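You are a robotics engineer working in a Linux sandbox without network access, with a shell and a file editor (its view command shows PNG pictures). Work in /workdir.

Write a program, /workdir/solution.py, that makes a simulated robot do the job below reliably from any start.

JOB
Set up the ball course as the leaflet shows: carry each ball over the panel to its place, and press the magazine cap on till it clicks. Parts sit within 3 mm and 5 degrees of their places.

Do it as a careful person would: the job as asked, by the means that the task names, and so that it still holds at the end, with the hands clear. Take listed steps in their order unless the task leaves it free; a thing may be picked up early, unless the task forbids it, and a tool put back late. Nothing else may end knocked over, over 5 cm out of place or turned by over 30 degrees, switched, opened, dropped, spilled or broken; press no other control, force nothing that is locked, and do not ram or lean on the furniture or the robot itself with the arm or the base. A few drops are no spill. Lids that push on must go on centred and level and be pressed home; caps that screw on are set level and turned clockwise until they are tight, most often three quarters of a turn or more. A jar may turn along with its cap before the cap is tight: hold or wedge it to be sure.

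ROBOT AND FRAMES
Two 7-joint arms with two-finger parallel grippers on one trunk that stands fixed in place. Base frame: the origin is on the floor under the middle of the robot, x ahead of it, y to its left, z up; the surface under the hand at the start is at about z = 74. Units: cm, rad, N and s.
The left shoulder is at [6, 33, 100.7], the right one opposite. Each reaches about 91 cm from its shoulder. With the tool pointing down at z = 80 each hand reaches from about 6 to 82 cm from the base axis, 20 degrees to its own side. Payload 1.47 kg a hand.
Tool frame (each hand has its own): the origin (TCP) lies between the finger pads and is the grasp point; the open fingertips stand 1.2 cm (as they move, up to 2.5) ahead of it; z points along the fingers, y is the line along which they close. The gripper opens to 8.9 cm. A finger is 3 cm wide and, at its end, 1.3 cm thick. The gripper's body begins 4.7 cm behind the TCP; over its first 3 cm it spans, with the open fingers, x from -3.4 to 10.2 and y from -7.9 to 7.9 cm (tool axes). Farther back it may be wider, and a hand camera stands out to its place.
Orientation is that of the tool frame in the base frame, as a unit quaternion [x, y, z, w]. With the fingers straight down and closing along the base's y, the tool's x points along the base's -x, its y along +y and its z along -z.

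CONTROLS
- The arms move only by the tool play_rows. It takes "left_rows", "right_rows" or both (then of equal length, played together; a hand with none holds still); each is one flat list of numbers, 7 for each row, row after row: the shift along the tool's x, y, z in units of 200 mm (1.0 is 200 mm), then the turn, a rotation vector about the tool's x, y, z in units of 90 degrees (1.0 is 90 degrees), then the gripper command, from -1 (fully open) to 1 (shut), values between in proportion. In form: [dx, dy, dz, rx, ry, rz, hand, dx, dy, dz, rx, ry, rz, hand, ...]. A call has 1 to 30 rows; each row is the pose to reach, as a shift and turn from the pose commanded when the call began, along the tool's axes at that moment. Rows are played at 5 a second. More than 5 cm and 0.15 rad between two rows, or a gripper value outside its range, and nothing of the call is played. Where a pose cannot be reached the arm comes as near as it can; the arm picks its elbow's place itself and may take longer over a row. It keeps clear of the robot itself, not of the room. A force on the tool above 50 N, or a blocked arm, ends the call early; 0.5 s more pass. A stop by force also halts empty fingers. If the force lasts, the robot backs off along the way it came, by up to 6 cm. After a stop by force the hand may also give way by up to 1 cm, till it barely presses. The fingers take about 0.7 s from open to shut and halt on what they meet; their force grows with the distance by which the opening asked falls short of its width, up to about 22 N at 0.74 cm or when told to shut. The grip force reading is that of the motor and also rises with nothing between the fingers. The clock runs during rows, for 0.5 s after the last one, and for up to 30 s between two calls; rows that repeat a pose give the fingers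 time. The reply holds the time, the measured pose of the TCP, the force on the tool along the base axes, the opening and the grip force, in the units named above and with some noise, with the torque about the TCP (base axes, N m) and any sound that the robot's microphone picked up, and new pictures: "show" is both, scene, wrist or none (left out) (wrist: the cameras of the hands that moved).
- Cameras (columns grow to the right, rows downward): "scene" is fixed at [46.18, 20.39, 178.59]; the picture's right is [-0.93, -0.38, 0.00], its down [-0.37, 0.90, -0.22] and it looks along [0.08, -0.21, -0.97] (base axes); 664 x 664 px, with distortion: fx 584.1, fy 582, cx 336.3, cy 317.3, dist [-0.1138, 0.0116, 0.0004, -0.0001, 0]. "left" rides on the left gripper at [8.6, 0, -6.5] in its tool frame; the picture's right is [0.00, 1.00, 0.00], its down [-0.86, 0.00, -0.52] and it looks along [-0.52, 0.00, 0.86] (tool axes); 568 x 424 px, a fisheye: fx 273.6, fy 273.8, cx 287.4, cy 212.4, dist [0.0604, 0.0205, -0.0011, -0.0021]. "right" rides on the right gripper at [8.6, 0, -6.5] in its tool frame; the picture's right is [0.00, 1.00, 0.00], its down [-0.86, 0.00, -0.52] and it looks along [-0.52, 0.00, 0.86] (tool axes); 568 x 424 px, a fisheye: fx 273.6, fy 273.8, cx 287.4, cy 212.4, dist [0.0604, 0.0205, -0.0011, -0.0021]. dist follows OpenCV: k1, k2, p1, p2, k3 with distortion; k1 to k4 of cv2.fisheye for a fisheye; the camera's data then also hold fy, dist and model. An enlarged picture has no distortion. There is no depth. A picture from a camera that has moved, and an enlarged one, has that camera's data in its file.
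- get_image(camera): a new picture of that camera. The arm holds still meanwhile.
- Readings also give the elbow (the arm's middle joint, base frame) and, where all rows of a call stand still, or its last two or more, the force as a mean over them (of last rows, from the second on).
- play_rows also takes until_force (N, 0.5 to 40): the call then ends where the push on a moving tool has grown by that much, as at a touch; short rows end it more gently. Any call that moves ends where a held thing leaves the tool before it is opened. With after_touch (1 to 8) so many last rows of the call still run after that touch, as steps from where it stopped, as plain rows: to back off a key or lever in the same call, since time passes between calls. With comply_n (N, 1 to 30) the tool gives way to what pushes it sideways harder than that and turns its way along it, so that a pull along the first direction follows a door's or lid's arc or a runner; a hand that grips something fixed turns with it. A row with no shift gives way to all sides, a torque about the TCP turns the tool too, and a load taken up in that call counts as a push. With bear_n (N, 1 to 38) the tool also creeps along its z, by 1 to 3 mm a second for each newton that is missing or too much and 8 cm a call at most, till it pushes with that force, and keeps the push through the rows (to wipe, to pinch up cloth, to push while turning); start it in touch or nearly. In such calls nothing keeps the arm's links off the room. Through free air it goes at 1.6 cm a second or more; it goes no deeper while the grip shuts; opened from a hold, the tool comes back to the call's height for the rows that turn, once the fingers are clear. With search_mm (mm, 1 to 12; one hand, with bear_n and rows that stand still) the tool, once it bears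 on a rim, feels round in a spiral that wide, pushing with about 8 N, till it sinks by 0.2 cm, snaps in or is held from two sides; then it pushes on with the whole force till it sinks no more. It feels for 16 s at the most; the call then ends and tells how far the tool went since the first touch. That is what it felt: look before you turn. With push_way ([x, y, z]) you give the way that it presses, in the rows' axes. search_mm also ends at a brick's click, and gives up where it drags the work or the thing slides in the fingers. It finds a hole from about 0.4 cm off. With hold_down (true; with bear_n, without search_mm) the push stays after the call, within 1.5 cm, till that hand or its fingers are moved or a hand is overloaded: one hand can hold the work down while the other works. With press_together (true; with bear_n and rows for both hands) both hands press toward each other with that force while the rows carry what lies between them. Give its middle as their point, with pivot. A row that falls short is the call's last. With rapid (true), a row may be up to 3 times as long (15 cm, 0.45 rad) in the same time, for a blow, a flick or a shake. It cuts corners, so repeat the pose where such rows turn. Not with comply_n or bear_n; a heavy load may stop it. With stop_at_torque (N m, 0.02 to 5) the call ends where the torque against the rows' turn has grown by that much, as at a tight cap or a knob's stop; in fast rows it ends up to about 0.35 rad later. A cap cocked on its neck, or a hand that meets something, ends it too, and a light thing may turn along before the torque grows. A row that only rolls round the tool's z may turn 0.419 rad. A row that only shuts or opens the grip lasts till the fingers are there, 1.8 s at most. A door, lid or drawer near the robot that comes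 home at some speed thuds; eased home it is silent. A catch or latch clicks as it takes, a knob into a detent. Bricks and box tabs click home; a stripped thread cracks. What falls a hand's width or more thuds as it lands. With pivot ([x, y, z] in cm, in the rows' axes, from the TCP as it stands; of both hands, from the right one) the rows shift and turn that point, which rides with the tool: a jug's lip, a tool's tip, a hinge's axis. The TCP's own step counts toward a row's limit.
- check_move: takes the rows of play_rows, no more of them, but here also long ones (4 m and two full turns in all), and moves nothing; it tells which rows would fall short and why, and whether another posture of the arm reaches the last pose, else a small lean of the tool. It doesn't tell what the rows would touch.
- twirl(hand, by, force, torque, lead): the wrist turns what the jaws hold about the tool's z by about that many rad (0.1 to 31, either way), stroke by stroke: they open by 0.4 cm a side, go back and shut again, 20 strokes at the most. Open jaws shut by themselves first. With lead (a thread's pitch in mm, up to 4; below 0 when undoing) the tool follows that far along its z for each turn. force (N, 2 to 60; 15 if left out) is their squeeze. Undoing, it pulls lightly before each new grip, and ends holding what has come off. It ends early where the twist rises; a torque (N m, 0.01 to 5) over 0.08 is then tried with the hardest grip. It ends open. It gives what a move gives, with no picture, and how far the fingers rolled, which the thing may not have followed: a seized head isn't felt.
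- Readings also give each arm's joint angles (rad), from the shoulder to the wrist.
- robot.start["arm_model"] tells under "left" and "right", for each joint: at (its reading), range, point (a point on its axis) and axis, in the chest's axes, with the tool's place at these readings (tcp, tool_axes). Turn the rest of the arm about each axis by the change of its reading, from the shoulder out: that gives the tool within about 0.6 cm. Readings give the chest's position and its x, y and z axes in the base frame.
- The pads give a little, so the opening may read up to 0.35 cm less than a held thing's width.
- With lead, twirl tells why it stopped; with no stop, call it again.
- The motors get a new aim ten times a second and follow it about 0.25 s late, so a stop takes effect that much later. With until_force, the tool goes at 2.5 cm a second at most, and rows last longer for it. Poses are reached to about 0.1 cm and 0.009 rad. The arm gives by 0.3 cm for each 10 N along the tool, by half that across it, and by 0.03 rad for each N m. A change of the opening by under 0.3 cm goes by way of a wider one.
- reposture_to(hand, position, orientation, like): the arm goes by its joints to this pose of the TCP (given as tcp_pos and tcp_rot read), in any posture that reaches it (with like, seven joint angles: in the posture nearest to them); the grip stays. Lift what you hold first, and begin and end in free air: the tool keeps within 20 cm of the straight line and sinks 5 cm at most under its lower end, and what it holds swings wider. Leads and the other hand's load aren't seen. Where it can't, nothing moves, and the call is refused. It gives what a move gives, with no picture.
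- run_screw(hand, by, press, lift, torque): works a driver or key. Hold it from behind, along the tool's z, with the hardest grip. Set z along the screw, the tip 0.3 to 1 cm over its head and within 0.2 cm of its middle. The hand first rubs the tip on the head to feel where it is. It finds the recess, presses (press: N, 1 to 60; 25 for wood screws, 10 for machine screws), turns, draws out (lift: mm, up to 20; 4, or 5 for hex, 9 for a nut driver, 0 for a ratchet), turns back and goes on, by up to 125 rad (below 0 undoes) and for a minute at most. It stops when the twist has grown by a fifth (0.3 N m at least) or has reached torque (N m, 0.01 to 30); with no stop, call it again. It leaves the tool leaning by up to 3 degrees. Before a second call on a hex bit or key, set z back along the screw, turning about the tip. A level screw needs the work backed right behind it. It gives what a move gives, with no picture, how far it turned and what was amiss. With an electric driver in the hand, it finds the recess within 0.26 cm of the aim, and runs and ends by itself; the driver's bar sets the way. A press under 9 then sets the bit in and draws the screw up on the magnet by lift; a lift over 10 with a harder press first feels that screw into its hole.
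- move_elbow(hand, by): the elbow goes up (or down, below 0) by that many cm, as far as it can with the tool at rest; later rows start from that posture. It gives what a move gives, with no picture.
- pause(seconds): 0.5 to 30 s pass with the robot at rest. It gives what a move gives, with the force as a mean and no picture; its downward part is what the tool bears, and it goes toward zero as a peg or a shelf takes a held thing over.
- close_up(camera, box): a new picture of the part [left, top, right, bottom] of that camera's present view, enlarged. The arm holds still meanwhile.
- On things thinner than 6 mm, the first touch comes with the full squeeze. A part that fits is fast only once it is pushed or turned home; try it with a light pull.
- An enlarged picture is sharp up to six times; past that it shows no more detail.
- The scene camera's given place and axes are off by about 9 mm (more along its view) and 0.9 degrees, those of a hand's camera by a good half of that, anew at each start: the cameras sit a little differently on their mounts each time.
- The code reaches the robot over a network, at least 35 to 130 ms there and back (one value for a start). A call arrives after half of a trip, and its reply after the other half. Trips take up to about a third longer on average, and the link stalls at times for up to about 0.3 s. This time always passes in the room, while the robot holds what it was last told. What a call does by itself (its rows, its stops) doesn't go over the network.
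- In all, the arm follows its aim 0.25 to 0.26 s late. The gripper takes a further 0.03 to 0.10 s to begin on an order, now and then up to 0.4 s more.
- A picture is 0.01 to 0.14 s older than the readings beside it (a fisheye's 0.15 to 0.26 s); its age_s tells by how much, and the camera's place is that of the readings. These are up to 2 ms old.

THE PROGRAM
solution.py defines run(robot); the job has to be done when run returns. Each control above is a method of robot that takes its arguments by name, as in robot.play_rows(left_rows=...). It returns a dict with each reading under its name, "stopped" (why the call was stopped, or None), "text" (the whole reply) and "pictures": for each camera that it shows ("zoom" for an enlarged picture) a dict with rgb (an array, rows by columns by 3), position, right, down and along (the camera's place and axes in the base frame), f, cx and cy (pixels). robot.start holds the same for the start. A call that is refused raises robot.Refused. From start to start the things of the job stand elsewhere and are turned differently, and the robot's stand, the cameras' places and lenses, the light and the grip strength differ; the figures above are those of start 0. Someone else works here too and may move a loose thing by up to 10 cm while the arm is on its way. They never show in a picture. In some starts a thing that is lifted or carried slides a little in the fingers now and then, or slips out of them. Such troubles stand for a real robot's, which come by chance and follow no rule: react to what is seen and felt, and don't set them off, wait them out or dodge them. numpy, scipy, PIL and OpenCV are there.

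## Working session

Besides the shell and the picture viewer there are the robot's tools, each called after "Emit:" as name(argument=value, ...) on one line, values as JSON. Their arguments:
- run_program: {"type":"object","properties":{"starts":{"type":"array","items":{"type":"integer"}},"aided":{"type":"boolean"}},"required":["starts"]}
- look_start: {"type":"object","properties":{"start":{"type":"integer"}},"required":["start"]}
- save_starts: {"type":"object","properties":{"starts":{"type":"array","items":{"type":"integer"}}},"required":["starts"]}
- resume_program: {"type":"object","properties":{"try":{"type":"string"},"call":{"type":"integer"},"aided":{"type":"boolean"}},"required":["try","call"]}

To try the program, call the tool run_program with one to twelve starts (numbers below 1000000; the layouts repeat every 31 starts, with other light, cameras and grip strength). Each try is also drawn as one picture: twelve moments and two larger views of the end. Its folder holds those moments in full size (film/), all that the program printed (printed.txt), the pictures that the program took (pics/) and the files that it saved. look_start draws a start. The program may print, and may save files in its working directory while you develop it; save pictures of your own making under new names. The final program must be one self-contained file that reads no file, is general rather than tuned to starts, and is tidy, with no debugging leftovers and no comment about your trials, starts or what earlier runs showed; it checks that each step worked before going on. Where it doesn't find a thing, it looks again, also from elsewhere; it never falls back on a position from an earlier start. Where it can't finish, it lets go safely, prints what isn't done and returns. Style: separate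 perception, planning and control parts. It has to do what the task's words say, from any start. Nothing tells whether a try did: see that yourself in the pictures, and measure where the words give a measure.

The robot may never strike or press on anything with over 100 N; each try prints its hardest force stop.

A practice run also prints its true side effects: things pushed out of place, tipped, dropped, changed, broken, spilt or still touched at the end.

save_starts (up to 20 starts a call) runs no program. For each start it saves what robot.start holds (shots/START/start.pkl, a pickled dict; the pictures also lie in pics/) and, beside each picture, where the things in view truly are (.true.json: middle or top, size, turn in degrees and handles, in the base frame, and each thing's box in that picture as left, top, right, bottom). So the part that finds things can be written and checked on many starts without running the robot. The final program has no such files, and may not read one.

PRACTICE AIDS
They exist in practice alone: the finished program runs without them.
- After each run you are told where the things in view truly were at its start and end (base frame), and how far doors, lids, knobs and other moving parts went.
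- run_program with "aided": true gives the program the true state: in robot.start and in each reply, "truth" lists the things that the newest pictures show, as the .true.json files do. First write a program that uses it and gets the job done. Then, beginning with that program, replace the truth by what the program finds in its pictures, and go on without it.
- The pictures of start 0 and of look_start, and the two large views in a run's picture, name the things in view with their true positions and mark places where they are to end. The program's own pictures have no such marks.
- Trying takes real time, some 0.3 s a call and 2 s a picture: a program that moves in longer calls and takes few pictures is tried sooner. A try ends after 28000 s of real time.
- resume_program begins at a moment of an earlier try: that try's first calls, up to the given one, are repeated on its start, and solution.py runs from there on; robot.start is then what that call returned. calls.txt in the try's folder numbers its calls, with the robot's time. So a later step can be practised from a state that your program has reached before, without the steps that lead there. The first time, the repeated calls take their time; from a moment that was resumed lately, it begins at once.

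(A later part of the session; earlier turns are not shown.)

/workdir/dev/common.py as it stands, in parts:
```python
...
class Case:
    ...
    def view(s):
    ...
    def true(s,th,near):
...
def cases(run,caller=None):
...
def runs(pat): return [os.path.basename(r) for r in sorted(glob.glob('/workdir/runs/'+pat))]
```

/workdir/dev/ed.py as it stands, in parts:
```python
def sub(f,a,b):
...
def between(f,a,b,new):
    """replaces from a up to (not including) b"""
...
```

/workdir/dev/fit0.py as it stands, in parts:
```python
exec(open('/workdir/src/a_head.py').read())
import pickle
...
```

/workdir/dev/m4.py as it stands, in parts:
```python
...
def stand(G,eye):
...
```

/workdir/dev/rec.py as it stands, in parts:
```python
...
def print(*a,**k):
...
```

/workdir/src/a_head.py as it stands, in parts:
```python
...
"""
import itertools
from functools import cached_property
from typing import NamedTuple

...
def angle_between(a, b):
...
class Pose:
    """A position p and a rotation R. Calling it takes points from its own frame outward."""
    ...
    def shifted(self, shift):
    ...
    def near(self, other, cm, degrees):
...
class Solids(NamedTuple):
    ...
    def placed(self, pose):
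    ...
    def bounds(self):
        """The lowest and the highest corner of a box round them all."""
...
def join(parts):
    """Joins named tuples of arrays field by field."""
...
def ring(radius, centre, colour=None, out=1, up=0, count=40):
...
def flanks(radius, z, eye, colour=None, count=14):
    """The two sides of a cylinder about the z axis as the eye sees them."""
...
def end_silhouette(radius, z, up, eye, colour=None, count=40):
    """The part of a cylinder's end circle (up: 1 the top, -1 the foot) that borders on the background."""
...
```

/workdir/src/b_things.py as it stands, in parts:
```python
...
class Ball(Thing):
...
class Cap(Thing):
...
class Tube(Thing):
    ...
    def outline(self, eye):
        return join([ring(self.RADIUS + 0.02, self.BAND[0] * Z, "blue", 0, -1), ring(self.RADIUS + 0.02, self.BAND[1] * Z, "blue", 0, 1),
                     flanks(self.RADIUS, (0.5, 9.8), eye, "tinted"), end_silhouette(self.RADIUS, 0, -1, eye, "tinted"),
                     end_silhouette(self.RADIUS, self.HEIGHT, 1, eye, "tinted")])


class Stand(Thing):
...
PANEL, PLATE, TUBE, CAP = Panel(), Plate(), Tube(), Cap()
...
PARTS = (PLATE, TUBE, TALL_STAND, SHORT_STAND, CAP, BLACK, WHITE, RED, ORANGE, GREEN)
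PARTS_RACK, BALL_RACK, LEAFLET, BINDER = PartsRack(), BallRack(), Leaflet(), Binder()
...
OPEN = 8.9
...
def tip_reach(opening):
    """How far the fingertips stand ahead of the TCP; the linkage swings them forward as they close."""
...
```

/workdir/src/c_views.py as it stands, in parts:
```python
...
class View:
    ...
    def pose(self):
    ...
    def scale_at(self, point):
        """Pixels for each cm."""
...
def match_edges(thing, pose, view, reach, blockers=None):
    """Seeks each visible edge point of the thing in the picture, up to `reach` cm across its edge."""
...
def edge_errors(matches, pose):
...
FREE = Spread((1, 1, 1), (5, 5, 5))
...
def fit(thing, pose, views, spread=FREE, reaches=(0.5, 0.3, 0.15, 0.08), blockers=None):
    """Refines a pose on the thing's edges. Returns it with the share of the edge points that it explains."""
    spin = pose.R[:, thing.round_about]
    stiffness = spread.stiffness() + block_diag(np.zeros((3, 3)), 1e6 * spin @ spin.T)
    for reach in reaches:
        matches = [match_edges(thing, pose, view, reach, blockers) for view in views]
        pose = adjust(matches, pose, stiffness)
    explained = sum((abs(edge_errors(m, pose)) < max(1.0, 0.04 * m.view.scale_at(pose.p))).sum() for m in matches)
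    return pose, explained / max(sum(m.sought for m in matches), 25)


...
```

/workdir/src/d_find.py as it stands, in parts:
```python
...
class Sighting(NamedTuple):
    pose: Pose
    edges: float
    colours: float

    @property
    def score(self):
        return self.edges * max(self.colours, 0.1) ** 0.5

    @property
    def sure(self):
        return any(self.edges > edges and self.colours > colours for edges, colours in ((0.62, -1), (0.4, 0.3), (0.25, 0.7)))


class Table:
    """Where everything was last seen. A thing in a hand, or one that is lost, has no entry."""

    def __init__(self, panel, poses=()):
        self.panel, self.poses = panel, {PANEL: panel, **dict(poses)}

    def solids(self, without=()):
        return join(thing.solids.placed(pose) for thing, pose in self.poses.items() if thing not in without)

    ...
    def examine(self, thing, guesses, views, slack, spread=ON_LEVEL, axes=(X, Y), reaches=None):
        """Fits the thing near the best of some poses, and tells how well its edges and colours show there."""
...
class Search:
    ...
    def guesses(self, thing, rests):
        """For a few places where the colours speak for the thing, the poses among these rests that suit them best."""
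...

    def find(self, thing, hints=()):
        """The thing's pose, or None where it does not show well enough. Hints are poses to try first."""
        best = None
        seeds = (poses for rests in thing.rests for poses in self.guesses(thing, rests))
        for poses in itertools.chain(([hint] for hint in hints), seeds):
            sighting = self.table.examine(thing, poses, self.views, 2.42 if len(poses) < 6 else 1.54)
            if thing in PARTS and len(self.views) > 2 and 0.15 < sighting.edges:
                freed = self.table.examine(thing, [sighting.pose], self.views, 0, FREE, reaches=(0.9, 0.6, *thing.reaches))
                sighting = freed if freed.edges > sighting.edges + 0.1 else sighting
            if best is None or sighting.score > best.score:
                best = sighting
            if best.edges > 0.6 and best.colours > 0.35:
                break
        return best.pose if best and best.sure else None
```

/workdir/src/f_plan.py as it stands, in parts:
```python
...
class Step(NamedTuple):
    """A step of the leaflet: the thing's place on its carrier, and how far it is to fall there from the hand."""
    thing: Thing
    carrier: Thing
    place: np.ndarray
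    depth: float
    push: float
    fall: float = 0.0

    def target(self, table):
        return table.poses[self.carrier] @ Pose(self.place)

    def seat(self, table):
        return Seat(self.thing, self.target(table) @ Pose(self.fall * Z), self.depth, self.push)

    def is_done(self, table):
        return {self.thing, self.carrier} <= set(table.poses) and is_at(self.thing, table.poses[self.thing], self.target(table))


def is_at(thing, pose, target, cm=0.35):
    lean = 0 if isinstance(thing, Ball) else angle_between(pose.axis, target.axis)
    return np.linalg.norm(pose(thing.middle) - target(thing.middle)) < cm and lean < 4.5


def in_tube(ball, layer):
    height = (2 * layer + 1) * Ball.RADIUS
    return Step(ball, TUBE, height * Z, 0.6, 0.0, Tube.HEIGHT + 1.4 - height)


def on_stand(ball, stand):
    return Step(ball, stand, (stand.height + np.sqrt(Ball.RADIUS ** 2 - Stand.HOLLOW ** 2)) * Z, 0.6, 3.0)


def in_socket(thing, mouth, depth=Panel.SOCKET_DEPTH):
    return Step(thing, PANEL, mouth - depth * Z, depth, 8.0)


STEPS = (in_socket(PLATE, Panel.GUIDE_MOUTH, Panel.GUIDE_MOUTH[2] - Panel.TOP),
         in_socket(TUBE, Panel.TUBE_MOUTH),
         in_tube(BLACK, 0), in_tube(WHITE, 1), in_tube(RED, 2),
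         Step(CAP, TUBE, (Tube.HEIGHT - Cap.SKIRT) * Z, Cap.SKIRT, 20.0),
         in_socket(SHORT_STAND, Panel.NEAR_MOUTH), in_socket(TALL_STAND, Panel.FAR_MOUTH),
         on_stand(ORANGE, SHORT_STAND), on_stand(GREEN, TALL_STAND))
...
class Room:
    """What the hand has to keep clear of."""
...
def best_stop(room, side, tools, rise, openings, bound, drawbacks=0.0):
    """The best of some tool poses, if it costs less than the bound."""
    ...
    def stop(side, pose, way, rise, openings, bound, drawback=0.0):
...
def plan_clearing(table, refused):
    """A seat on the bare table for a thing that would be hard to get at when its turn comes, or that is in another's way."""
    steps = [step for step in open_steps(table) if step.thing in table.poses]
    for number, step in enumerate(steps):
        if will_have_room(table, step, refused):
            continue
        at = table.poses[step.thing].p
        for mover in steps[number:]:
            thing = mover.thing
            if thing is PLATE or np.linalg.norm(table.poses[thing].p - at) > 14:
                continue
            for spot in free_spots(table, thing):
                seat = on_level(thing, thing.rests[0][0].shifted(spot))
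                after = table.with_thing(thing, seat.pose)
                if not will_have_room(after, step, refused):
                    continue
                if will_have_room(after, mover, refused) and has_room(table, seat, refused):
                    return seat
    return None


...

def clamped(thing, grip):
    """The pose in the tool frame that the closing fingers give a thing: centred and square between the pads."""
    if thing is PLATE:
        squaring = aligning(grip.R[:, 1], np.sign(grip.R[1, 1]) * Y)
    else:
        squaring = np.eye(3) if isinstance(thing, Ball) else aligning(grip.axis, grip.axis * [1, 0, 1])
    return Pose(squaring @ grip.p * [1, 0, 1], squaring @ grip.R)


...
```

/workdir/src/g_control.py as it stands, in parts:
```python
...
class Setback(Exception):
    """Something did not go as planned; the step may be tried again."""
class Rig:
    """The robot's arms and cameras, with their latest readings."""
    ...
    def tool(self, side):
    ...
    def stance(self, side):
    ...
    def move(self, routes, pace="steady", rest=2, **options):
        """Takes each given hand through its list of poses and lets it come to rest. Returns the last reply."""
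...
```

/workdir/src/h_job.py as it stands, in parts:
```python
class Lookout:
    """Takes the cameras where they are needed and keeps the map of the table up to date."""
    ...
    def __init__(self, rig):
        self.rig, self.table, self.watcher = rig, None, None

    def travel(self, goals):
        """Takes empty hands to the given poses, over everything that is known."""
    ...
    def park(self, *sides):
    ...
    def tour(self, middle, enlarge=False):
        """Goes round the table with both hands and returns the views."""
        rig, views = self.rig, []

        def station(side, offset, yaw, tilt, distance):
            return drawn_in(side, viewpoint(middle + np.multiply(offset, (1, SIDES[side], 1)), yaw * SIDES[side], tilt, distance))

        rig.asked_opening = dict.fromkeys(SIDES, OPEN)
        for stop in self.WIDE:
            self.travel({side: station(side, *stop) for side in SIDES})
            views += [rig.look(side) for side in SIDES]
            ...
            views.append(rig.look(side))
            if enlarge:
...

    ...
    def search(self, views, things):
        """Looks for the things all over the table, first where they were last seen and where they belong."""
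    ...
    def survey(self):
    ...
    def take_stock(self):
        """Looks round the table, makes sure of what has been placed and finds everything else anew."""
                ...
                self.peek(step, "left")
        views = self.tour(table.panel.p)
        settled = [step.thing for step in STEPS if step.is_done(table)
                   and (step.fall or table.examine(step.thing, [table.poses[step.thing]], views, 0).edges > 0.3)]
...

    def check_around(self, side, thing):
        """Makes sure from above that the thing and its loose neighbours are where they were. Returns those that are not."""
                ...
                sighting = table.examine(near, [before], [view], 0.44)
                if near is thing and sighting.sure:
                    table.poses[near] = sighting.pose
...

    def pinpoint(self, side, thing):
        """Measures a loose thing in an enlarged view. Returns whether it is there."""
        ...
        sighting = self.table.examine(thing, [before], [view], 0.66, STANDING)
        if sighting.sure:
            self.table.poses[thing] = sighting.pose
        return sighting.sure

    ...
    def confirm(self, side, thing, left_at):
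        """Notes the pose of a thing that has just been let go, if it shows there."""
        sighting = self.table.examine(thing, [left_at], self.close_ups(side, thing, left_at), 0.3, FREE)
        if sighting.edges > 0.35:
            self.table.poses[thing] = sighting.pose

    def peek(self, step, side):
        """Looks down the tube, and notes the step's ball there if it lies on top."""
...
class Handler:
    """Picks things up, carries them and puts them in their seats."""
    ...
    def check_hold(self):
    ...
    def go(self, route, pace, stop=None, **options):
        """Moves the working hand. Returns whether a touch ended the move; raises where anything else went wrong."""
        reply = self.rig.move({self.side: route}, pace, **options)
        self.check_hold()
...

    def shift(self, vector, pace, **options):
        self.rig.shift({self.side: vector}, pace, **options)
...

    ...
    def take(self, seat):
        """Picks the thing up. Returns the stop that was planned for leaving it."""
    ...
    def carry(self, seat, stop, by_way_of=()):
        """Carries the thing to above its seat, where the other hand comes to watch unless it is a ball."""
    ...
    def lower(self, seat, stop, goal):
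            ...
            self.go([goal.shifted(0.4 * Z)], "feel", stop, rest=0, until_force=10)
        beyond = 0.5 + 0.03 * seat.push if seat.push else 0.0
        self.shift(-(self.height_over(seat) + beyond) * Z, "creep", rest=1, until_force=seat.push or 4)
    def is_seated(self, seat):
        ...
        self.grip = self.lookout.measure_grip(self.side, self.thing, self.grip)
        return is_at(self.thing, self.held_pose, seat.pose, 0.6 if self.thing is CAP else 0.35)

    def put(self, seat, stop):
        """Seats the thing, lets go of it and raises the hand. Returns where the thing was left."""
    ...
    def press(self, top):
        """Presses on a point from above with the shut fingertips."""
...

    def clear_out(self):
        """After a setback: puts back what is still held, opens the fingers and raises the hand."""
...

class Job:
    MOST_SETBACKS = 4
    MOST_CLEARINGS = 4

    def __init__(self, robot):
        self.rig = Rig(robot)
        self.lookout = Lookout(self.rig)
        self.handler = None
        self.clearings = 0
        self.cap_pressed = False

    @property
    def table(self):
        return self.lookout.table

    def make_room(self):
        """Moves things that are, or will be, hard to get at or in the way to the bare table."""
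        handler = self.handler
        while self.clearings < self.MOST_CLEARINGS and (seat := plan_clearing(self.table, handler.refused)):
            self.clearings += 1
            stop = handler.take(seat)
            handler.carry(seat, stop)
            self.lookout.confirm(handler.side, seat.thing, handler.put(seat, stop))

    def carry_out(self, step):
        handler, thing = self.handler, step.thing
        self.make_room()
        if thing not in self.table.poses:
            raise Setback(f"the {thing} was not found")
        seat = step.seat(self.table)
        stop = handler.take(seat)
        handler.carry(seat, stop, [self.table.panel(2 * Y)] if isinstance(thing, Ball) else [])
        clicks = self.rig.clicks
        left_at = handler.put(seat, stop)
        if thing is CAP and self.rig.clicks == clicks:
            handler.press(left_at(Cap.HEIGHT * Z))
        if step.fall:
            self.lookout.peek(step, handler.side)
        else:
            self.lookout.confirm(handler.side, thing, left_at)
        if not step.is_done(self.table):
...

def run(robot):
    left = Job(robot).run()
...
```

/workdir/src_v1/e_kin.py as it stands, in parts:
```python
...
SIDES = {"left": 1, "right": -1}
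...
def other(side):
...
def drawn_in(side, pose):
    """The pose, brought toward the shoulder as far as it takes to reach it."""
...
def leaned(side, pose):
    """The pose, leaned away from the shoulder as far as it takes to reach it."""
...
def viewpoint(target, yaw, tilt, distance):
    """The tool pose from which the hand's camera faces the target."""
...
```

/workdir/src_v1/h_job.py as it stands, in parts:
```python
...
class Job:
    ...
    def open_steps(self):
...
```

View /workdir/v/a.png

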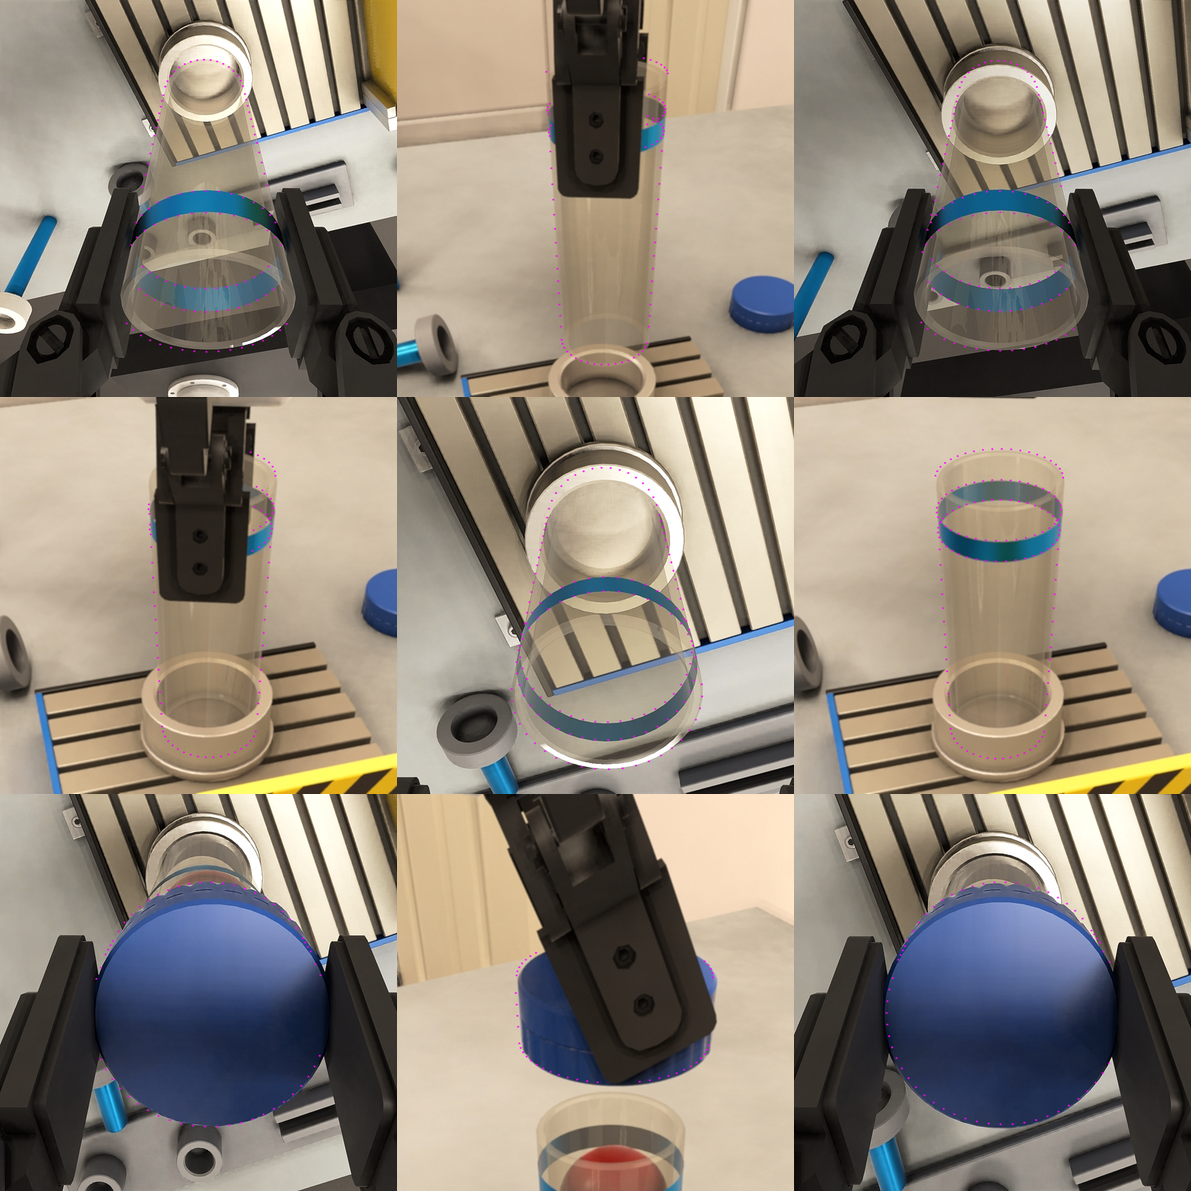

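```bash
cd /workdir && cat > dev/key.sh <<'E'
#!/bin/sh
# key.sh run [from] [to]: the key lines of a try's log
for r in /workdir/runs/$1*; do echo "== $r"; awk -v a=${2:-23} -v b=${3:-9999} '$1>=a && $1<=b' $r/dev.log | grep -v ' 9v \| 1v \|watch\| over ' | awk '{k=$1 $3 $4 $5; if($3=="ex" && k==p){next}; p=k; print}' | sed 's/ the force on the tool changed by as much.*/ touch/; s/  */ /g; s/\[ /[/g; s/play_rows None stopped in//' | cut -c1-150; done
E
chmod +x dev/key.sh; dev/key.sh 014_start94 23 140; dev/key.sh 014_start96 23 75; dev/key.sh 014_start97 22 110
```

```text
== /workdir/runs/014_start94
 26 58 ex hurdle plate 1vz 0.83 0.90 [-0.1 -0.7 -0.2] [4. 1. 9.] at [40.05 4.78 74.78] TERR [0.5 -0.4 0.3] t0
 33 73 ex hurdle plate 2vz 0.78 0.50 [0.1 -0.8 -0.1] [-4. 6. -0.] at [55.5 -4.99 83.41] TERR [-0.1 -0.9 -0.4] t0
 33 73 grip [-0.01 0.08 8.01] [0. 0.8 0.1] [-4. -6. 0.] open 0.59
 37 86 call  row 8 (right hand): touch
 39 86 ex hurdle plate 2vz 0.89 0.61 [-0.3 0.4 -0.6] [3. 1. -1.] at [55.51 -5. 76.92] TERR [-0.9 -1. -1.3] t0
 39 86 grip [-0.04 0.04 8.08] [-0.3 -0.4 0.6] [3. -1. 1.] open 0.59
 43 90 ex hurdle plate 2vz 0.92 0.76 [0. -0.3 -0.1] [-3. -1. 1.] at [55.51 -5.03 76.92] TERR [0.1 -1.2 -0.3] t0
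 43 90 PLAN tube left 1.0 gap 2.00 [78. 21. 85. -10. 14. 0.] [55. 7. 89. -30. 14. -0.]
 48 101 ex tube 1vz 0.75 0.83 [-0.1 -0.3 0.4] [-1. -1. 0.] at [78.45 20.9 74.04] TERR [0.5 0.1 0.4] t0
 55 114 ex tube 2vz 0.51 0.79 [0.1 0.3 0.1] [2. 2. -0.] at [55.52 6.52 82.13] TERR [0.9 0.5 0.3] t0
 55 114 grip [-2.5 -0.03 10.78] [-0.1 -0.3 -0.1] [1. -3. 0.] open 4.59
 60 124 call  row 7 (left hand): touch
 62 124 ex tube 2vz 0.53 0.63 [-0.9 0.3 0.1] [4. 8. 0.] at [55.59 6.53 77.66] TERR [1. 0.1 0.6] t0
 62 124 grip [-2.59 -0.01 10.75] [-0.9 0.2 -0.3] [-1. -9. -0.] open 4.59
 66 129 ex tube 2vz 0.58 1.11 [0.1 -0.4 -0.8] [-9. -6. -0.] at [55.59 6.49 77.58] TERR [0.7 0.2 -0.2] t0
 66 129 PLAN black ball left 1.2 gap 2.00 [37. -23. 77. -60. -0. 0.] [56. 7. 93. -40. 0. -0.]
 71 139 ex black ball 1vz 1.00 1.00 [-0.3 0.1 -0.5] [-0. -0. 0.] at [37.24 -22.78 75.85] TERR [-0.6 0.2 -0.5] t0
 76 149 ex black ball 1vz 0.95 0.98 [0. 0.3 0.1] [-0. -0. -0.] at [55.47 6.59 94.22] TERR [-0.3 0.9 -0.8] t1
 76 149 grip [-0.13 -0.03 1.45] [-0.2 -0.3 -0.1] [0. 0. 0.] open 3.78
 79 155 call play_rows thud 
 82 159 peek black {'black': 0.72, 'grey': 0.28, 'beige': 0.07}
 82 159 PLAN white ball left 1.2 gap 1.68 [41. -7. 77. -40. -0. 0.] [56. 7. 93. -40. 0. -0.]
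 86 166 ex white ball 1vz 1.00 0.15 [-0.3 -0.1 0. ] [0. 0. 0.] at [41.42 -7.31 75.9 ] TERR [0.2 -0.1 0. ] t0
 91 175 ex white ball 1vz 1.00 0.07 [-0.1 0.1 0.3] [-0. 0. 0.] at [55.46 6.45 94.31] TERR [-0.4 0.5 0.1] t1
 91 175 grip [0.04 -0. 1.53] [-0.1 -0. -0.3] [-0. -0. -0.] open 3.76
 94 181 call play_rows thud 
 97 185 peek white {'white': 1.0}
 97 185 PLAN red ball right 1.2 gap 2.00 [68. -19. 77. 10. -0. 0.] [56. 7. 93. 40. -0. -0.]
102 194 ex red ball 1vz 1.00 1.00 [-0.5 -0.4 -0.2] [-0. 0. 0.] at [67.69 -18.89 75.87] TERR [-0.1 -0.9 -0.3] t0
107 204 ex red ball 1vz 0.89 0.94 [0.4 -0.4 0.1] [0. 0. -0.] at [55.64 6.6 94.16] TERR [0.4 0. -0.4] t1
107 204 grip [-0.02 0.05 1.53] [0. 0.5 -0.1] [0. -0. 0.] open 3.74
108 206 TRUE slide red ball [-0.5 0.2 -2.3] tilt 1 at [55.5, 6.5, 92.4] open 3.74
112 211 TRUE slide red ball [0.6 -0.1 -5.4] tilt 1 at [55.4, 6.6, 91.9] open 3.74
116 216 peek red {'red': 0.97}
116 216 PLAN cap left 1.0 gap 1.27 [56. 28. 77. -40. 0. -0.] [56. 7. 92. -40. 0. -0.]
121 225 ex cap 1vz 0.82 0.85 [-1.3 0.3 0.2] [-6. -3. -0.] at [56.06 28.07 74.02] TERR [0.5 -0.3 0.2] t0
128 236 ex cap 2vz 0.88 0.61 [-0.6 0.2 -0.3] [8. 16. -0.] at [55.54 6.48 92.21] TERR [-0.5 -0.2 0.1] t0
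128 236 grip [-0.06 0.02 2.53] [-0.6 0.2 0.3] [-4. -17. 0.] open 5.44
130 243 call play_rows snap 
132 243 ex cap 2vz 0.70 0.62 [0.2 0.4 0.5] [22. 36. -0.] at [55.64 6.46 88.99] TERR [0.7 0.5 -0.1] t1
132 243 grip [-0.07 -0.02 2.48] [-0.1 -0.5 -0.5] [-7. -42. 0.] open 5.44
134 248 >> Setback: the arm fell short of a pose.
== /workdir/runs/014_start96
 26 58 ex hurdle plate 1vz 0.97 0.90 [-0.3 0. -0.3] [4. -3. -0.] at [39.06 19.58 74.77] TERR [-0.5 -0.4 0.2] t0
 34 73 ex hurdle plate 2vz 0.79 0.47 [0. -0.9 -0.2] [-5. 4. 1.] at [55.41 4.93 83.38] TERR [-0.6 -0.5 -0.7] t0
 34 73 grip [-0.05 0.09 8.06] [0. 0.9 0.2] [-5. -4. -1.] open 0.59
 39 87 call  row 9 (right hand): touch
 41 87 ex hurdle plate 2vz 0.88 0.53 [-0.3 -0.1 -0.6] [-5. 2. -1.] at [55.49 4.98 76.91] TERR [-0.1 -0.1 -1.4] t0
 41 87 grip [-0.08 0.1 8.12] [-0.4 0.1 0.6] [-5. -2. 1.] open 0.59
 45 91 ex hurdle plate 2vz 0.97 0.55 [0. 0.2 0.1] [0. 1. -1.] at [55.49 5. 76.92] TERR [-0.1 0. -0.3] t0
 45 91 PLAN tube left 0.0 gap 2.00 [64. 25. 85. -10. -0. -0.] [56. 17. 89. -20. 0. -0.]
 50 101 ex tube 1vz 0.66 1.13 [-0.3 0. 0.3] [1. 2. 0.] at [63.72 25.31 74.03] TERR [0.4 0.1 0.3] t0
 58 115 ex tube 2vz 0.62 0.64 [0.2 0.1 0.4] [1. -0. 0.] at [55.6 16.37 82.22] TERR [0.7 -0.4 0.2] t0
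 58 115 grip [0.11 -0.01 11.15] [0.1 -0.1 -0.4] [1. -0. -0.] open 4.69
 64 125 call  row 6 (left hand): touch
 66 125 ex tube 2vz 0.69 0.67 [-0.6 0.5 -0.5] [3. 5. -0.] at [55.53 16.54 77.62] TERR [-0.3 0.6 0.2] t0
 66 125 grip [0.04 -0.04 11.2 ] [-0.7 -0.3 0.5] [1. -6. -0.] open 4.69
 70 129 ex tube 2vz 0.72 0.96 [0.1 -0.5 -0. ] [3. -5. -0.] at [55.53 16.49 77.62] TERR [0.5 -0.1 0.2] t0
 70 129 PLAN black ball left 1.4 gap 2.00 [40. -30. 77. -60. 12. 0.] [56. 16. 93. -10. -0. -0.]
 75 139 ex black ball 1vz 0.79 0.78 [-1. 0.6 0.1] [0. 0. 0.] at [40.33 -29.98 75.91] TERR [0.3 0.2 0.1] t0
== /workdir/runs/014_start97
 22 21 CLEAR orange ball [47.51 -44.01 75.92]
 22 21 PLAN orange ball right 0.6 gap 1.64 [77. -12. 77. -0. 18. 0.] [48. -44. 77. -10. -0. 0.]
 26 56 ex orange ball 1vz 1.00 1.00 [-0.8 -0.5 0.1] [0. 0. -0.] at [77.11 -12.17 75.91] TERR [-0.9 0.3 0.1] t0
 32 68 ex orange ball 1vz 0.87 0.99 [0.2 0.2 0.1] [-0. 0. 0.] at [47.37 -43.9 79.12] TERR [-0.3 0. 0.2] t19
 32 68 grip [0.04 -0.02 1.49] [0.2 -0.2 -0.1] [-0. 0. -0.] open 3.76
 36 74 call  row 9 (right hand): touch
 39 77 ex orange ball 1vz 1.00 1.00 [0.2 -0.3 -0.5] [0. -0. -0.] at [47.43 -44.04 75.9 ] TERR [-0.7 -0.4 -0. ] t18
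 39 77 PLAN hurdle plate right 0.7 gap 2.00 [45. -1. 83. 86. 10. 0.] [65. -0. 85. 0. 10. -0.]
 43 84 ex hurdle plate 1vz 0.88 0.90 [-0.2 0.2 -0.3] [4. 1. -5.] at [45.49 -1.21 74.77] TERR [-0. -0.2 0.2] t0
 51 99 ex hurdle plate 2vz 0.84 0.42 [0.4 -0.8 -0.6] [-9. 1. 5.] at [65.52 0.03 83.51] TERR [-0.6 -0.1 -0.4] t0
 51 99 grip [-1.29 0.08 7.86] [0.2 0.8 0.6] [-8. -1. -6.] open 0.57
 56 112 call  row 9 (right hand): touch
 58 112 ex hurdle plate 2vz 0.88 0.32 [-0.3 0.3 0.2] [0. 1. -2.] at [65.39 0.03 76.96] TERR [-0.1 0.2 -0.9] t0
 58 112 grip [-1.32 0.05 7.83] [-0.2 -0.3 -0.3] [0. -1. 2.] open 0.57
 62 117 ex hurdle plate 2vz 0.87 0.51 [0.1 -0.7 -0.1] [-16. -0. 0.] at [65.4 -0.03 76.95] TERR [-0. -0.8 -0. ] t0
 62 117 PLAN tube left 1.4 gap 2.00 [79. 12. 85. -20. 21. 0.] [65. 12. 89. -20. 21. -0.]
 67 126 ex tube 1vz 0.73 0.96 [-1.1 -1.3 0.6] [-5. 7. 0.] at [79.37 11.57 74.07] TERR [-0.9 0. 0.7] t0
 75 139 ex tube 2vz 0.44 0.72 [0.7 0.5 -0. ] [2. -7. -0.] at [65.54 11.54 82.41] TERR [-0.5 1.2 1.1] t0
 75 139 grip [-3.76 -0.07 10.46] [0.4 -0.7 0.2] [4. 6. 1.] open 4.68
 79 147 call  row 7 (left hand): touch
 81 147 ex tube 2vz 0.42 0.67 [-0.1 0. 0.5] [0. 4. -0.] at [65.44 11.47 77.7 ] TERR [-0.3 0.8 1. ] t0
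 81 147 grip [-3.75 -0.07 10.41] [0.1 -0. -0.5] [-1. -4. -0.] open 4.68
 85 151 ex tube 2vz 0.38 0.73 [1. -3. -0.] [-4. -7. 0.] at [65.54 11.17 77.7 ] TERR [0.2 -1.9 1. ] t0
 85 151 PLAN black ball left 2.2 gap 0.88 [55. -11. 77. 0. -0. 0.] [65. 11. 93. -30. 0. -0.]
 90 160 ex black ball 1vz 0.93 1.00 [-1.6 -0.6 -0. ] [0. 0. 0.] at [54.95 -10.96 75.9 ] TERR [-1.5 0.4 -0. ] t0
 94 169 TRUE slide black ball [1.2 -0.3 -8.1] tilt 0 at [65.4, 11.4, 95.1] open 3.75
 95 169 ex black ball 1vz 0.13 0.75 [-3. 0.6 -1.8] [0. -0. -0.] at [64.98 11.48 94.11] TERR [-4.2 0.8 -9.9] t0
 95 169 grip [-0.06 -0.03 0.66] [0.4 -0.3 -8.6] [0. 0. 0.] open 3.75
100 176 call play_rows thud 
103 180 peek black {'black': 0.86, 'grey': 0.14}
103 180 PLAN white ball left 1.2 gap 2.00 [48. -17. 77. -60. -0. 0.] [65. 11. 93. -30. 0. -0.]
107 185 ex white ball 1vz 1.00 0.32 [-0.7 -0.2 0.4] [0. 0. -0.] at [48.28 -16.94 75.94] TERR [-0.2 0.6 0.4] t0
```

```bash
cd /workdir/dev && cat > t14.py <<'E'
from common import *
def groups(eye,col):
    R=Tube.RADIUS
    return dict(b0=ring(R+.02,10.2*Z,'blue',0,-1),b1=ring(R+.02,11*Z,'blue',0,1),fl=flanks(R,(.5,9.8),eye,col),lo=end_silhouette(R,0,-1,eye,col),hi=end_silhouette(R,12.2,1,eye,col))
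class G(Tube):
    def outline(s,eye): return groups(eye,s.col)[s.k]
g=G();res={}
for run in runs('014*'):
    for c in cases(run):
        if c.view.plain: continue
        if not(c.thing is TUBE or 'confirm' in c.callers and TUBE not in c.table.poses and PLATE in c.table.poses and c.n>60 or 'pinpoint' in c.callers and c.true(TUBE,0) and np.linalg.norm((c.view.tool.p-c.true(TUBE,0)['centre'])[:2])<5 and c.n<70): continue
        t=c.true(TUBE,0)
        if not t: continue
        p=Pose(np.array(t['centre'])-6.1*Z);bl=c.table.solids(without=[TUBE]);p=fit(TUBE,p,[c.view],FREE._replace(shift=(.1,.1,.1),swing=(.5,.5,.5)),(.15,.1),bl)[0]
        out=[]
        for k,col in (('b0',None),('b1',None),('fl','tinted'),('fl',None),('lo','tinted'),('lo',None),('hi','tinted'),('hi',None)):
            g.k,g.col=k,col;m=match_edges(g,p,c.view,.1,bl);e=edge_errors(m,p)/c.view.scale_at(p(10*Z))*10
            out.append('%s%s %2d/%2d %4.1f'%(k,'t' if col else ' ',(abs(e)<.5).sum(),m.sought,np.median(e) if len(e) else 0))
        print(run[9:],c.n,c.d['camera'][0],c.callers[1:4][-1][:5] ,' | '.join(out))
E
python3 t14.py
```

```text
Traceback (most recent call last):
  File "/workdir/dev/t14.py", line 11, in <module>
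    if not(c.thing is TUBE or 'confirm' in c.callers and TUBE not in c.table.poses and PLATE in c.table.poses and c.n>60 or 'pinpoint' in c.callers and c.true(TUBE,0) and np.linalg.norm((c.view.tool.p-c.true(TUBE,0)['centre'])[:2])<5 and c.n<70): continue
                                                                                                                                                        ~~~~~~^^^^^^^^
  File "/workdir/dev/common.py", line 70, in true
    return min(L,key=lambda t:np.linalg.norm(t['centre']-near)) if L else None
           ~~~^^^^^^^^^^^^^^^^^^^^^^^^^^^^^^^^^^^^^^^^^^^^^^^^^
  File "/workdir/dev/common.py", line 70, in <lambda>
    return min(L,key=lambda t:np.linalg.norm(t['centre']-near)) if L else None
                                             ~~~~~~~~~~~^~~~~
TypeError: unsupported operand type(s) for -: 'list' and 'int'
```

```bash
cd /workdir/dev && sed -i 's/c.true(TUBE,0)/c.true(TUBE,Z)/g' t14.py && python3 t14.py
```

```text
93 58 l take b0  39/40  0.0 | b1  35/40 -0.0 | flt 28/28 -0.1 | fl  28/28 -0.1 | lot 17/17  0.0 | lo  17/17 -0.0 | hit  9/23  0.5 | hi   6/23  0.6
93 64 l g b0   2/32  0.4 | b1   3/32 -0.2 | flt 20/26 -0.2 | fl  19/26 -0.2 | lot 11/17  0.0 | lo  14/17  0.0 | hit  5/16  0.1 | hi   3/16  0.0
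93 65 r g b0   9/15  0.1 | b1  12/15  0.0 | flt 23/28 -0.1 | fl  21/28 -0.1 | lot  2/19  0.2 | lo  10/19  0.2 | hit  5/ 8  0.3 | hi   5/ 8  0.3
93 70 l g b0  29/32  0.0 | b1  30/32  0.0 | flt 19/22 -0.1 | fl  22/22 -0.0 | lot  0/ 0  0.0 | lo   0/ 0  0.0 | hit  0/16  0.0 | hi   4/16  0.5
93 71 r g b0  10/13  0.1 | b1   9/13 -0.0 | flt 12/22  0.0 | fl  12/22  0.1 | lot  0/ 0  0.0 | lo   0/ 0  0.0 | hit  6/ 7  0.2 | hi   7/ 7  0.2
93 74 l carry b0  38/40  0.0 | b1  37/40  0.0 | flt 21/24 -0.0 | fl  21/24 -0.0 | lot  0/ 0  0.0 | lo   0/ 0  0.0 | hit  8/23  0.4 | hi   7/23  0.5
93 75 r carry b0  36/40  0.1 | b1  36/40  0.0 | flt 16/22 -0.3 | fl  15/22  0.3 | lot  0/ 0  0.0 | lo   0/ 0  0.0 | hit 21/21  0.2 | hi  21/21  0.2
94 48 l take b0  37/40  0.1 | b1  36/40  0.0 | flt 28/28 -0.1 | fl  28/28 -0.1 | lot  5/15  0.0 | lo  14/15  0.1 | hit 12/25  0.5 | hi  12/25  0.5
94 54 l g b0  26/29  0.1 | b1  24/29  0.1 | flt 17/26 -0.1 | fl  21/26 -0.1 | lot 11/16  0.0 | lo  12/16 -0.0 | hit  0/15  0.7 | hi   2/15  0.6
94 55 r g b0   7/14  0.1 | b1   7/11 -0.1 | flt 15/28 -0.1 | fl  25/28 -0.1 | lot  2/19  0.6 | lo   2/19  0.8 | hit  3/ 7  0.5 | hi   3/ 7  0.5
94 61 l g b0  27/30  0.1 | b1  26/30  0.1 | flt 16/22 -0.0 | fl  14/22 -0.0 | lot  0/ 0  0.0 | lo   0/ 0  0.0 | hit  0/16  0.7 | hi   1/16  0.3
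94 62 r g b0   4/11  0.1 | b1   6/12 -0.1 | flt 19/24 -0.2 | fl  18/24  0.1 | lot  0/ 0  0.0 | lo   0/ 0  0.0 | hit  6/ 9  0.1 | hi   9/ 9  0.1
94 65 l carry b0  33/40  0.1 | b1  30/40 -0.0 | flt 18/24 -0.1 | fl  19/24 -0.1 | lot  0/ 0  0.0 | lo   0/ 0  0.0 | hit 23/24  0.3 | hi  23/24  0.3
94 66 r carry b0  34/40  0.1 | b1  35/40  0.0 | flt 13/22 -0.2 | fl  18/22 -0.3 | lot  0/ 0  0.0 | lo   0/ 0  0.0 | hit 17/21  0.3 | hi  18/21  0.3
96 50 l take b0  37/40  0.1 | b1  35/40  0.0 | flt 18/28 -0.0 | fl  27/28 -0.0 | lot  7/17 -0.1 | lo  14/17  0.1 | hit  4/23  0.5 | hi   5/23  0.6
96 57 l g b0  31/32  0.1 | b1  31/32  0.0 | flt 17/24 -0.1 | fl  16/24 -0.1 | lot  8/16  0.1 | lo  11/16  0.0 | hit  3/16 -0.4 | hi   9/16  0.4
96 58 r g b0   6/14  0.1 | b1  11/14 -0.1 | flt 28/28 -0.1 | fl  28/28 -0.1 | lot  1/18  0.4 | lo   1/18  0.6 | hit  2/ 8  0.5 | hi   4/ 8  0.5
96 65 l g b0  28/31  0.1 | b1  31/31  0.1 | flt 15/20 -0.1 | fl  16/20 -0.1 | lot  0/ 0  0.0 | lo   0/ 0  0.0 | hit  0/16  0.0 | hi   9/16  0.5
96 66 r g b0   9/15  0.1 | b1   8/13  0.0 | flt 20/24 -0.1 | fl  19/24 -0.1 | lot  0/ 0  0.0 | lo   0/ 0  0.0 | hit  1/ 7  0.6 | hi   2/ 7  0.5
96 69 l carry b0  37/40  0.0 | b1  34/40  0.0 | flt 20/24 -0.1 | fl  22/24 -0.1 | lot  0/ 0  0.0 | lo   0/ 0  0.0 | hit 13/24  0.2 | hi  14/24  0.5
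96 70 r carry b0  28/40  0.1 | b1  36/40 -0.0 | flt 19/22 -0.3 | fl  17/22 -0.3 | lot  0/ 0  0.0 | lo   0/ 0  0.0 | hit 19/21  0.3 | hi  19/21  0.3
97 67 l take b0  36/40  0.0 | b1  36/40 -0.0 | flt 25/28 -0.0 | fl  28/28 -0.0 | lot 13/14  0.0 | lo  14/14  0.0 | hit  9/26  0.4 | hi  12/26  0.4
97 74 l g b0  12/31  0.3 | b1   9/31 -0.3 | flt 16/28  0.0 | fl  17/28 -0.2 | lot  9/14  0.2 | lo  11/14  0.1 | hit 13/18 -0.3 | hi  13/18 -0.3
97 75 r g b0   7/16  0.1 | b1   7/17  0.1 | flt 20/24 -0.0 | fl  19/24 -0.0 | lot  4/19  0.1 | lo   4/19  0.4 | hit  0/12  0.0 | hi   1/12  0.6
97 80 l g b0  17/31  0.1 | b1  15/31 -0.0 | flt 19/24 -0.1 | fl  21/24 -0.1 | lot  0/ 0  0.0 | lo   0/ 0  0.0 | hit  7/18  0.1 | hi  14/18  0.1
97 81 r g b0   9/14  0.0 | b1  10/15  0.0 | flt 12/18 -0.0 | fl  14/18 -0.0 | lot  0/ 0  0.0 | lo   0/ 0  0.0 | hit  2/ 9  0.3 | hi   5/ 9  0.4
97 84 l carry b0  30/40  0.2 | b1  29/40 -0.1 | flt 19/24 -0.1 | fl  18/24 -0.1 | lot  0/ 0  0.0 | lo   0/ 0  0.0 | hit  8/26 -0.2 | hi  18/26  0.2
97 85 r carry b0  35/40  0.1 | b1  37/40  0.0 | flt 17/22 -0.3 | fl  19/22 -0.3 | lot  0/ 0  0.0 | lo   0/ 0  0.0 | hit 18/21  0.4 | hi  18/21  0.4
```

```bash
cd /workdir/dev && python3 - <<'E'
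from ed import *
sub('src/c_views.py','''    explained = sum((abs(edge_errors(m, pose)) < max(1.0, 0.04 * m.view.scale_at(pose.p))).sum() for m in matches)
''','''    tolerance = 0.04 if len(views) == 1 else 0.07
    explained = sum((abs(edge_errors(m, pose)) < max(1.0, tolerance * m.view.scale_at(pose.p))).sum() for m in matches)
''')
sub('src/b_things.py','''end_silhouette(self.RADIUS, 0, -1, eye, "tinted"),
                     end_silhouette(self.RADIUS, self.HEIGHT, 1, eye, "tinted")])''','''end_silhouette(self.RADIUS, 0, -1, eye),
                     end_silhouette(self.RADIUS, self.HEIGHT + 0.04, 1, eye)])''')
between('src/d_find.py','''    @property
    def sure(self):''','class Table','''    @property
    def plausible(self):
        """Good enough where the thing is expected."""
        return self.edges > 0.45 or self.edges > 0.25 and self.colours > 0.6

    @property
    def sure(self):
        """Good enough where it is not."""
        return any(self.edges > edges and self.colours > colours for edges, colours in ((0.5, 0.25), (0.4, 0.5), (0.25, 0.7)))


''')
between('src/d_find.py','''    def find(self, thing, hints=()):''',None,'''    def sight(self, thing, poses):
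        """Fits the thing near the best of the poses. With views enough, a part may also lean or sit a little higher."""
        level = self.table.examine(thing, poses, self.views, 2.42 if len(poses) < 6 else 1.54)
        if thing not in PARTS or len(self.views) < 3 or level.edges < 0.15:
            return level
        free = self.table.examine(thing, [level.pose], self.views, 0, FREE, reaches=(0.9, 0.6, *thing.reaches))
        rise = thing.solids.placed(free.pose).bounds()[0][2] - thing.solids.placed(level.pose).bounds()[0][2]
        return free if free.edges > level.edges + 0.1 and -0.3 < rise < 1.0 else level

    def find(self, thing, hints=()):
        """The thing's pose, or None where it does not show well enough. Hints are poses to try first."""
        best = None
        seeds = (poses for rests in thing.rests for poses in self.guesses(thing, rests))
        for poses in itertools.chain(([hint] for hint in hints), seeds):
            sighting = self.sight(thing, poses)
            if sighting.sure and (best is None or sighting.score > best.score):
                best = sighting
            if best and best.edges > 0.6 and best.colours > 0.35:
                break
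        return best and best.pose
''')
between('src/h_job.py','''        views = self.tour(table.panel.p)
        settled''','    def check_around','''        views, settled = self.tour(table.panel.p), set()
        for step in reversed(STEPS):
            if step.is_done(table):
                vouched_for = step.fall or step.thing in settled
                if vouched_for or table.examine(step.thing, [table.poses[step.thing]], views, 0).edges > 0.3:
                    settled |= {step.thing, step.carrier}
        if open_steps(table) or not settled >= set(PARTS):
            self.search(views, [thing for thing in (BALL_RACK, PARTS_RACK, *PARTS) if thing not in settled])

''')
sub('src/h_job.py','if near is thing and sighting.sure:','if near is thing and sighting.plausible:')
sub('src/h_job.py','''        if sighting.sure:
            self.table.poses[thing] = sighting.pose
        return sighting.sure''','''        if sighting.plausible:
            self.table.poses[thing] = sighting.pose
        return sighting.plausible''')
sub('src/h_job.py','if sighting.edges > 0.35:','if sighting.plausible:')
between('src/h_job.py','''        reply = self.rig.move({self.side: route}, pace, **options)''','    def shift(self, vector','''        for poses in (route, route[-1:]):
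            stopped = self.rig.move({self.side: poses}, pace, **options)["stopped"]
            self.check_hold()
            if stopped and "until_force" not in options:
                raise Setback(stopped)
            if stopped or self.rig.tool(self.side).near(route[-1], 1.0, 4):
                return bool(stopped)
        self.refused.append((self.side, stop.tool if stop else route[-1]))
        raise Setback("the arm fell short of a pose")

''')
sub('src/h_job.py','beyond = 0.5 + 0.03 * seat.push','beyond = 0.5 + 0.06 * seat.push')
E
grep -n "def press" -A14 ../src/h_job.py | head -5
```

```text
303:    def press(self, top):
304-        """Presses on a point from above with the shut fingertips."""
305-        side, facing = self.side, Pose(R=self.rig.tool(self.side).R)
306-        tips = fingers(0).placed(facing).skin(0.3)
307-        touch = facing.shifted(top - tips[tips[:, 2] < tips[:, 2].min() + 0.03].mean(0))
```

```bash
cd /workdir/dev && python3 - <<'E'
from ed import *
sub('src/f_plan.py','''    def is_done(self, table):
        return {self.thing, self.carrier} <= set(table.poses) and is_at(self.thing, table.poses[self.thing], self.target(table))


def is_at(thing, pose, target, cm=0.35):
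    lean = 0 if isinstance(thing, Ball) else angle_between(pose.axis, target.axis)
    return np.linalg.norm(pose(thing.middle) - target(thing.middle)) < cm and lean < 4.5
''','''    def is_done(self, table, cm=0.35, degrees=4.5):
        known = self.thing in table.poses and self.carrier in table.poses
        return known and is_at(self.thing, table.poses[self.thing], self.target(table), cm, degrees)


def is_at(thing, pose, target, cm, degrees):
    lean = 0 if isinstance(thing, Ball) else angle_between(pose.axis, target.axis)
    return np.linalg.norm(pose(thing.middle) - target(thing.middle)) < cm and lean < degrees
''')
sub('src/f_plan.py','''def clamped(thing, grip):''','''def plan_press(table):
    """The arm, and the tool pose that sets its shut fingertips on the middle of the cap."""
    top, room = table.poses[CAP](Cap.HEIGHT * Z), Room(table, CAP)
    tools = [stance(top, yaw, tilt) @ Pose((1.55 if tilt else 0, 0, -tip_reach(0)))
             for yaw in range(0, 360, 15) for tilt in (0, 8, 16, 24, 32)]
    stops = {side: best_stop(room, side, tools, 3.0, [(0, 0.0)], 30.0) for side in SIDES}
    side = min(SIDES, key=lambda side: stops[side].cost if stops[side] else np.inf)
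    return side, stops[side]


def clamped(thing, grip):''')
sub('src/f_plan.py','''    steps = [step for step in open_steps(table) if step.thing in table.poses]
''','''    steps = [step for step in STEPS if step.thing in table.poses and not step.is_done(table, 2.0, 20)]
''')
sub('src/h_job.py','0.6 if self.thing is CAP else 0.35)','0.6 if self.thing is CAP else 0.35, 4.5)')
between('src/h_job.py','    def press(self, top):','    def clear_out','''    def press_cap(self):
        """Presses on the middle of the cap with the shut fingertips."""
        self.side, stop = plan_press(self.table)
        if stop is None:
            raise Setback("no hand can press the cap")
        self.lookout.park(other(self.side))
        self.rig.asked_opening[self.side] = 0.0
        self.lookout.travel({self.side: stop.tool})
        self.go([stop.tool.shifted(1.5 * Z)], "slow", stop)
        self.shift(-4.0 * Z, "creep", rest=1, until_force=28)
        self.go([stop.tool.shifted(2 * Z)], "slow", stop, rest=0)
        self.rig.asked_opening[self.side] = OPEN
        self.go([leaned(self.side, stop.tool.shifted(7 * Z))], "slow", stop)

''')
between('src/h_job.py','class Job:','def run(robot)','''class Job:
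    MOST_TRIES = 3
    MOST_CLEARINGS = 4

    def __init__(self, robot):
        self.rig = Rig(robot)
        self.lookout = Lookout(self.rig)
        self.handler = None
        self.clearings = 0
        self.cap_pressed = False

    @property
    def table(self):
        return self.lookout.table

    def to_do(self):
        return [step for step in STEPS if not (self.table and step.is_done(self.table) and (step.thing is not CAP or self.cap_pressed))]

    def make_room(self):
        """Moves things that are, or will be, hard to get at or in the way to the bare table."""
        handler = self.handler
        while self.clearings < self.MOST_CLEARINGS and (seat := plan_clearing(self.table, handler.refused)):
            self.clearings += 1
            stop = handler.take(seat)
            handler.carry(seat, stop)
            self.lookout.confirm(handler.side, seat.thing, handler.put(seat, stop))

    def bring(self, step):
        """Takes the step's thing to its place and looks whether it is there."""
        handler, thing = self.handler, step.thing
        if thing not in self.table.poses:
            raise Setback(f"the {thing} was not found")
        self.make_room()
        seat = step.seat(self.table)
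        stop = handler.take(seat)
        handler.carry(seat, stop, [self.table.panel(2 * Y)] if isinstance(thing, Ball) else [])
        left_at = handler.put(seat, stop)
        if step.fall:
            self.lookout.peek(step, handler.side)
        else:
            self.lookout.confirm(handler.side, thing, left_at)

    def close_magazine(self, step):
        """Puts the cap on, and presses it once more if it has not clicked or does not sit right."""
        if not step.is_done(self.table, 2.0, 20):
            clicks = self.rig.clicks
            self.bring(step)
            self.cap_pressed = self.rig.clicks > clicks
        if step in self.to_do() and step.is_done(self.table, 2.0, 20):
            self.handler.press_cap()
            self.cap_pressed = True
            del self.table.poses[CAP]
            self.lookout.confirm(self.handler.side, CAP, step.target(self.table))

    def work(self):
        """Takes the open steps in their order, and looks everything over after a setback and at the end."""
        tries = Counter()
        while steps := self.to_do():
            step = steps[0]
            tries[step.thing] += 1
            if tries[step.thing] > self.MOST_TRIES:
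                raise Setback(f"the {step.thing} could not be put in its place")
            try:
                (self.close_magazine if step.thing is CAP else self.bring)(step)
                if step in self.to_do():
                    raise Setback(f"the {step.thing} does not show at its place")
                if self.to_do():
                    continue
            except Setback as trouble:
                print(f"Setback: {trouble}.")
                self.handler.clear_out()
            self.lookout.take_stock()

    def run(self):
        """Returns the things that are not at their places in the end."""
        try:
            self.lookout.survey()
            self.handler = Handler(self.rig, self.lookout)
            self.work()
        except Setback as trouble:
            print(f"Giving up: {trouble}.")
        return [step.thing for step in self.to_do()]


''')
sub('src/a_head.py','import itertools\n','import itertools\nfrom collections import Counter\n')
sub('src/f_plan.py','''    place: np.ndarray
    depth: float
    push: float
    fall''','''    place: Pose
    depth: float
    push: float
    fall''')
sub('src/f_plan.py','return table.poses[self.carrier] @ Pose(self.place)','return table.poses[self.carrier] @ self.place')
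sub('src/f_plan.py','Step(ball, TUBE, height * Z,','Step(ball, TUBE, Pose(height * Z),')
sub('src/f_plan.py','Step(ball, stand, (stand.height + np.sqrt(Ball.RADIUS ** 2 - Stand.HOLLOW ** 2)) * Z,','Step(ball, stand, Pose((stand.height + np.sqrt(Ball.RADIUS ** 2 - Stand.HOLLOW ** 2)) * Z),')
sub('src/f_plan.py','Step(thing, PANEL, mouth - depth * Z,','Step(thing, PANEL, Pose(mouth - depth * Z),')
sub('src/f_plan.py','Step(CAP, TUBE, (Tube.HEIGHT - Cap.SKIRT) * Z,','Step(CAP, TUBE, Pose((Tube.HEIGHT - Cap.SKIRT) * Z),')
# vary the tour
sub('src/h_job.py','''            return drawn_in(side, viewpoint(middle + np.multiply(offset, (1, SIDES[side], 1)), yaw * SIDES[side], tilt, distance))
''','''            target = middle + np.multiply(offset, (1, SIDES[side], 1)) + 4 * swerve * X
            return drawn_in(side, viewpoint(target, (yaw + 12 * swerve) * SIDES[side], tilt, distance))
''')
sub('src/h_job.py','''        rig, views = self.rig, []

        def station''','''        rig, views, swerve = self.rig, [], next(self.swerves)

        def station''')
sub('src/h_job.py','''"""Goes round the table with both hands and returns the views."""''','''"""Goes round the table with both hands, a little differently each time, and returns the views."""''')
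sub('src/h_job.py','''        self.rig, self.table, self.watcher = rig, None, None
''','''        self.rig, self.table, self.watcher = rig, None, None
        self.swerves = itertools.cycle((0, -1, 1))
''')
E
cd .. && ./build.sh
```

```text
(no output)
```

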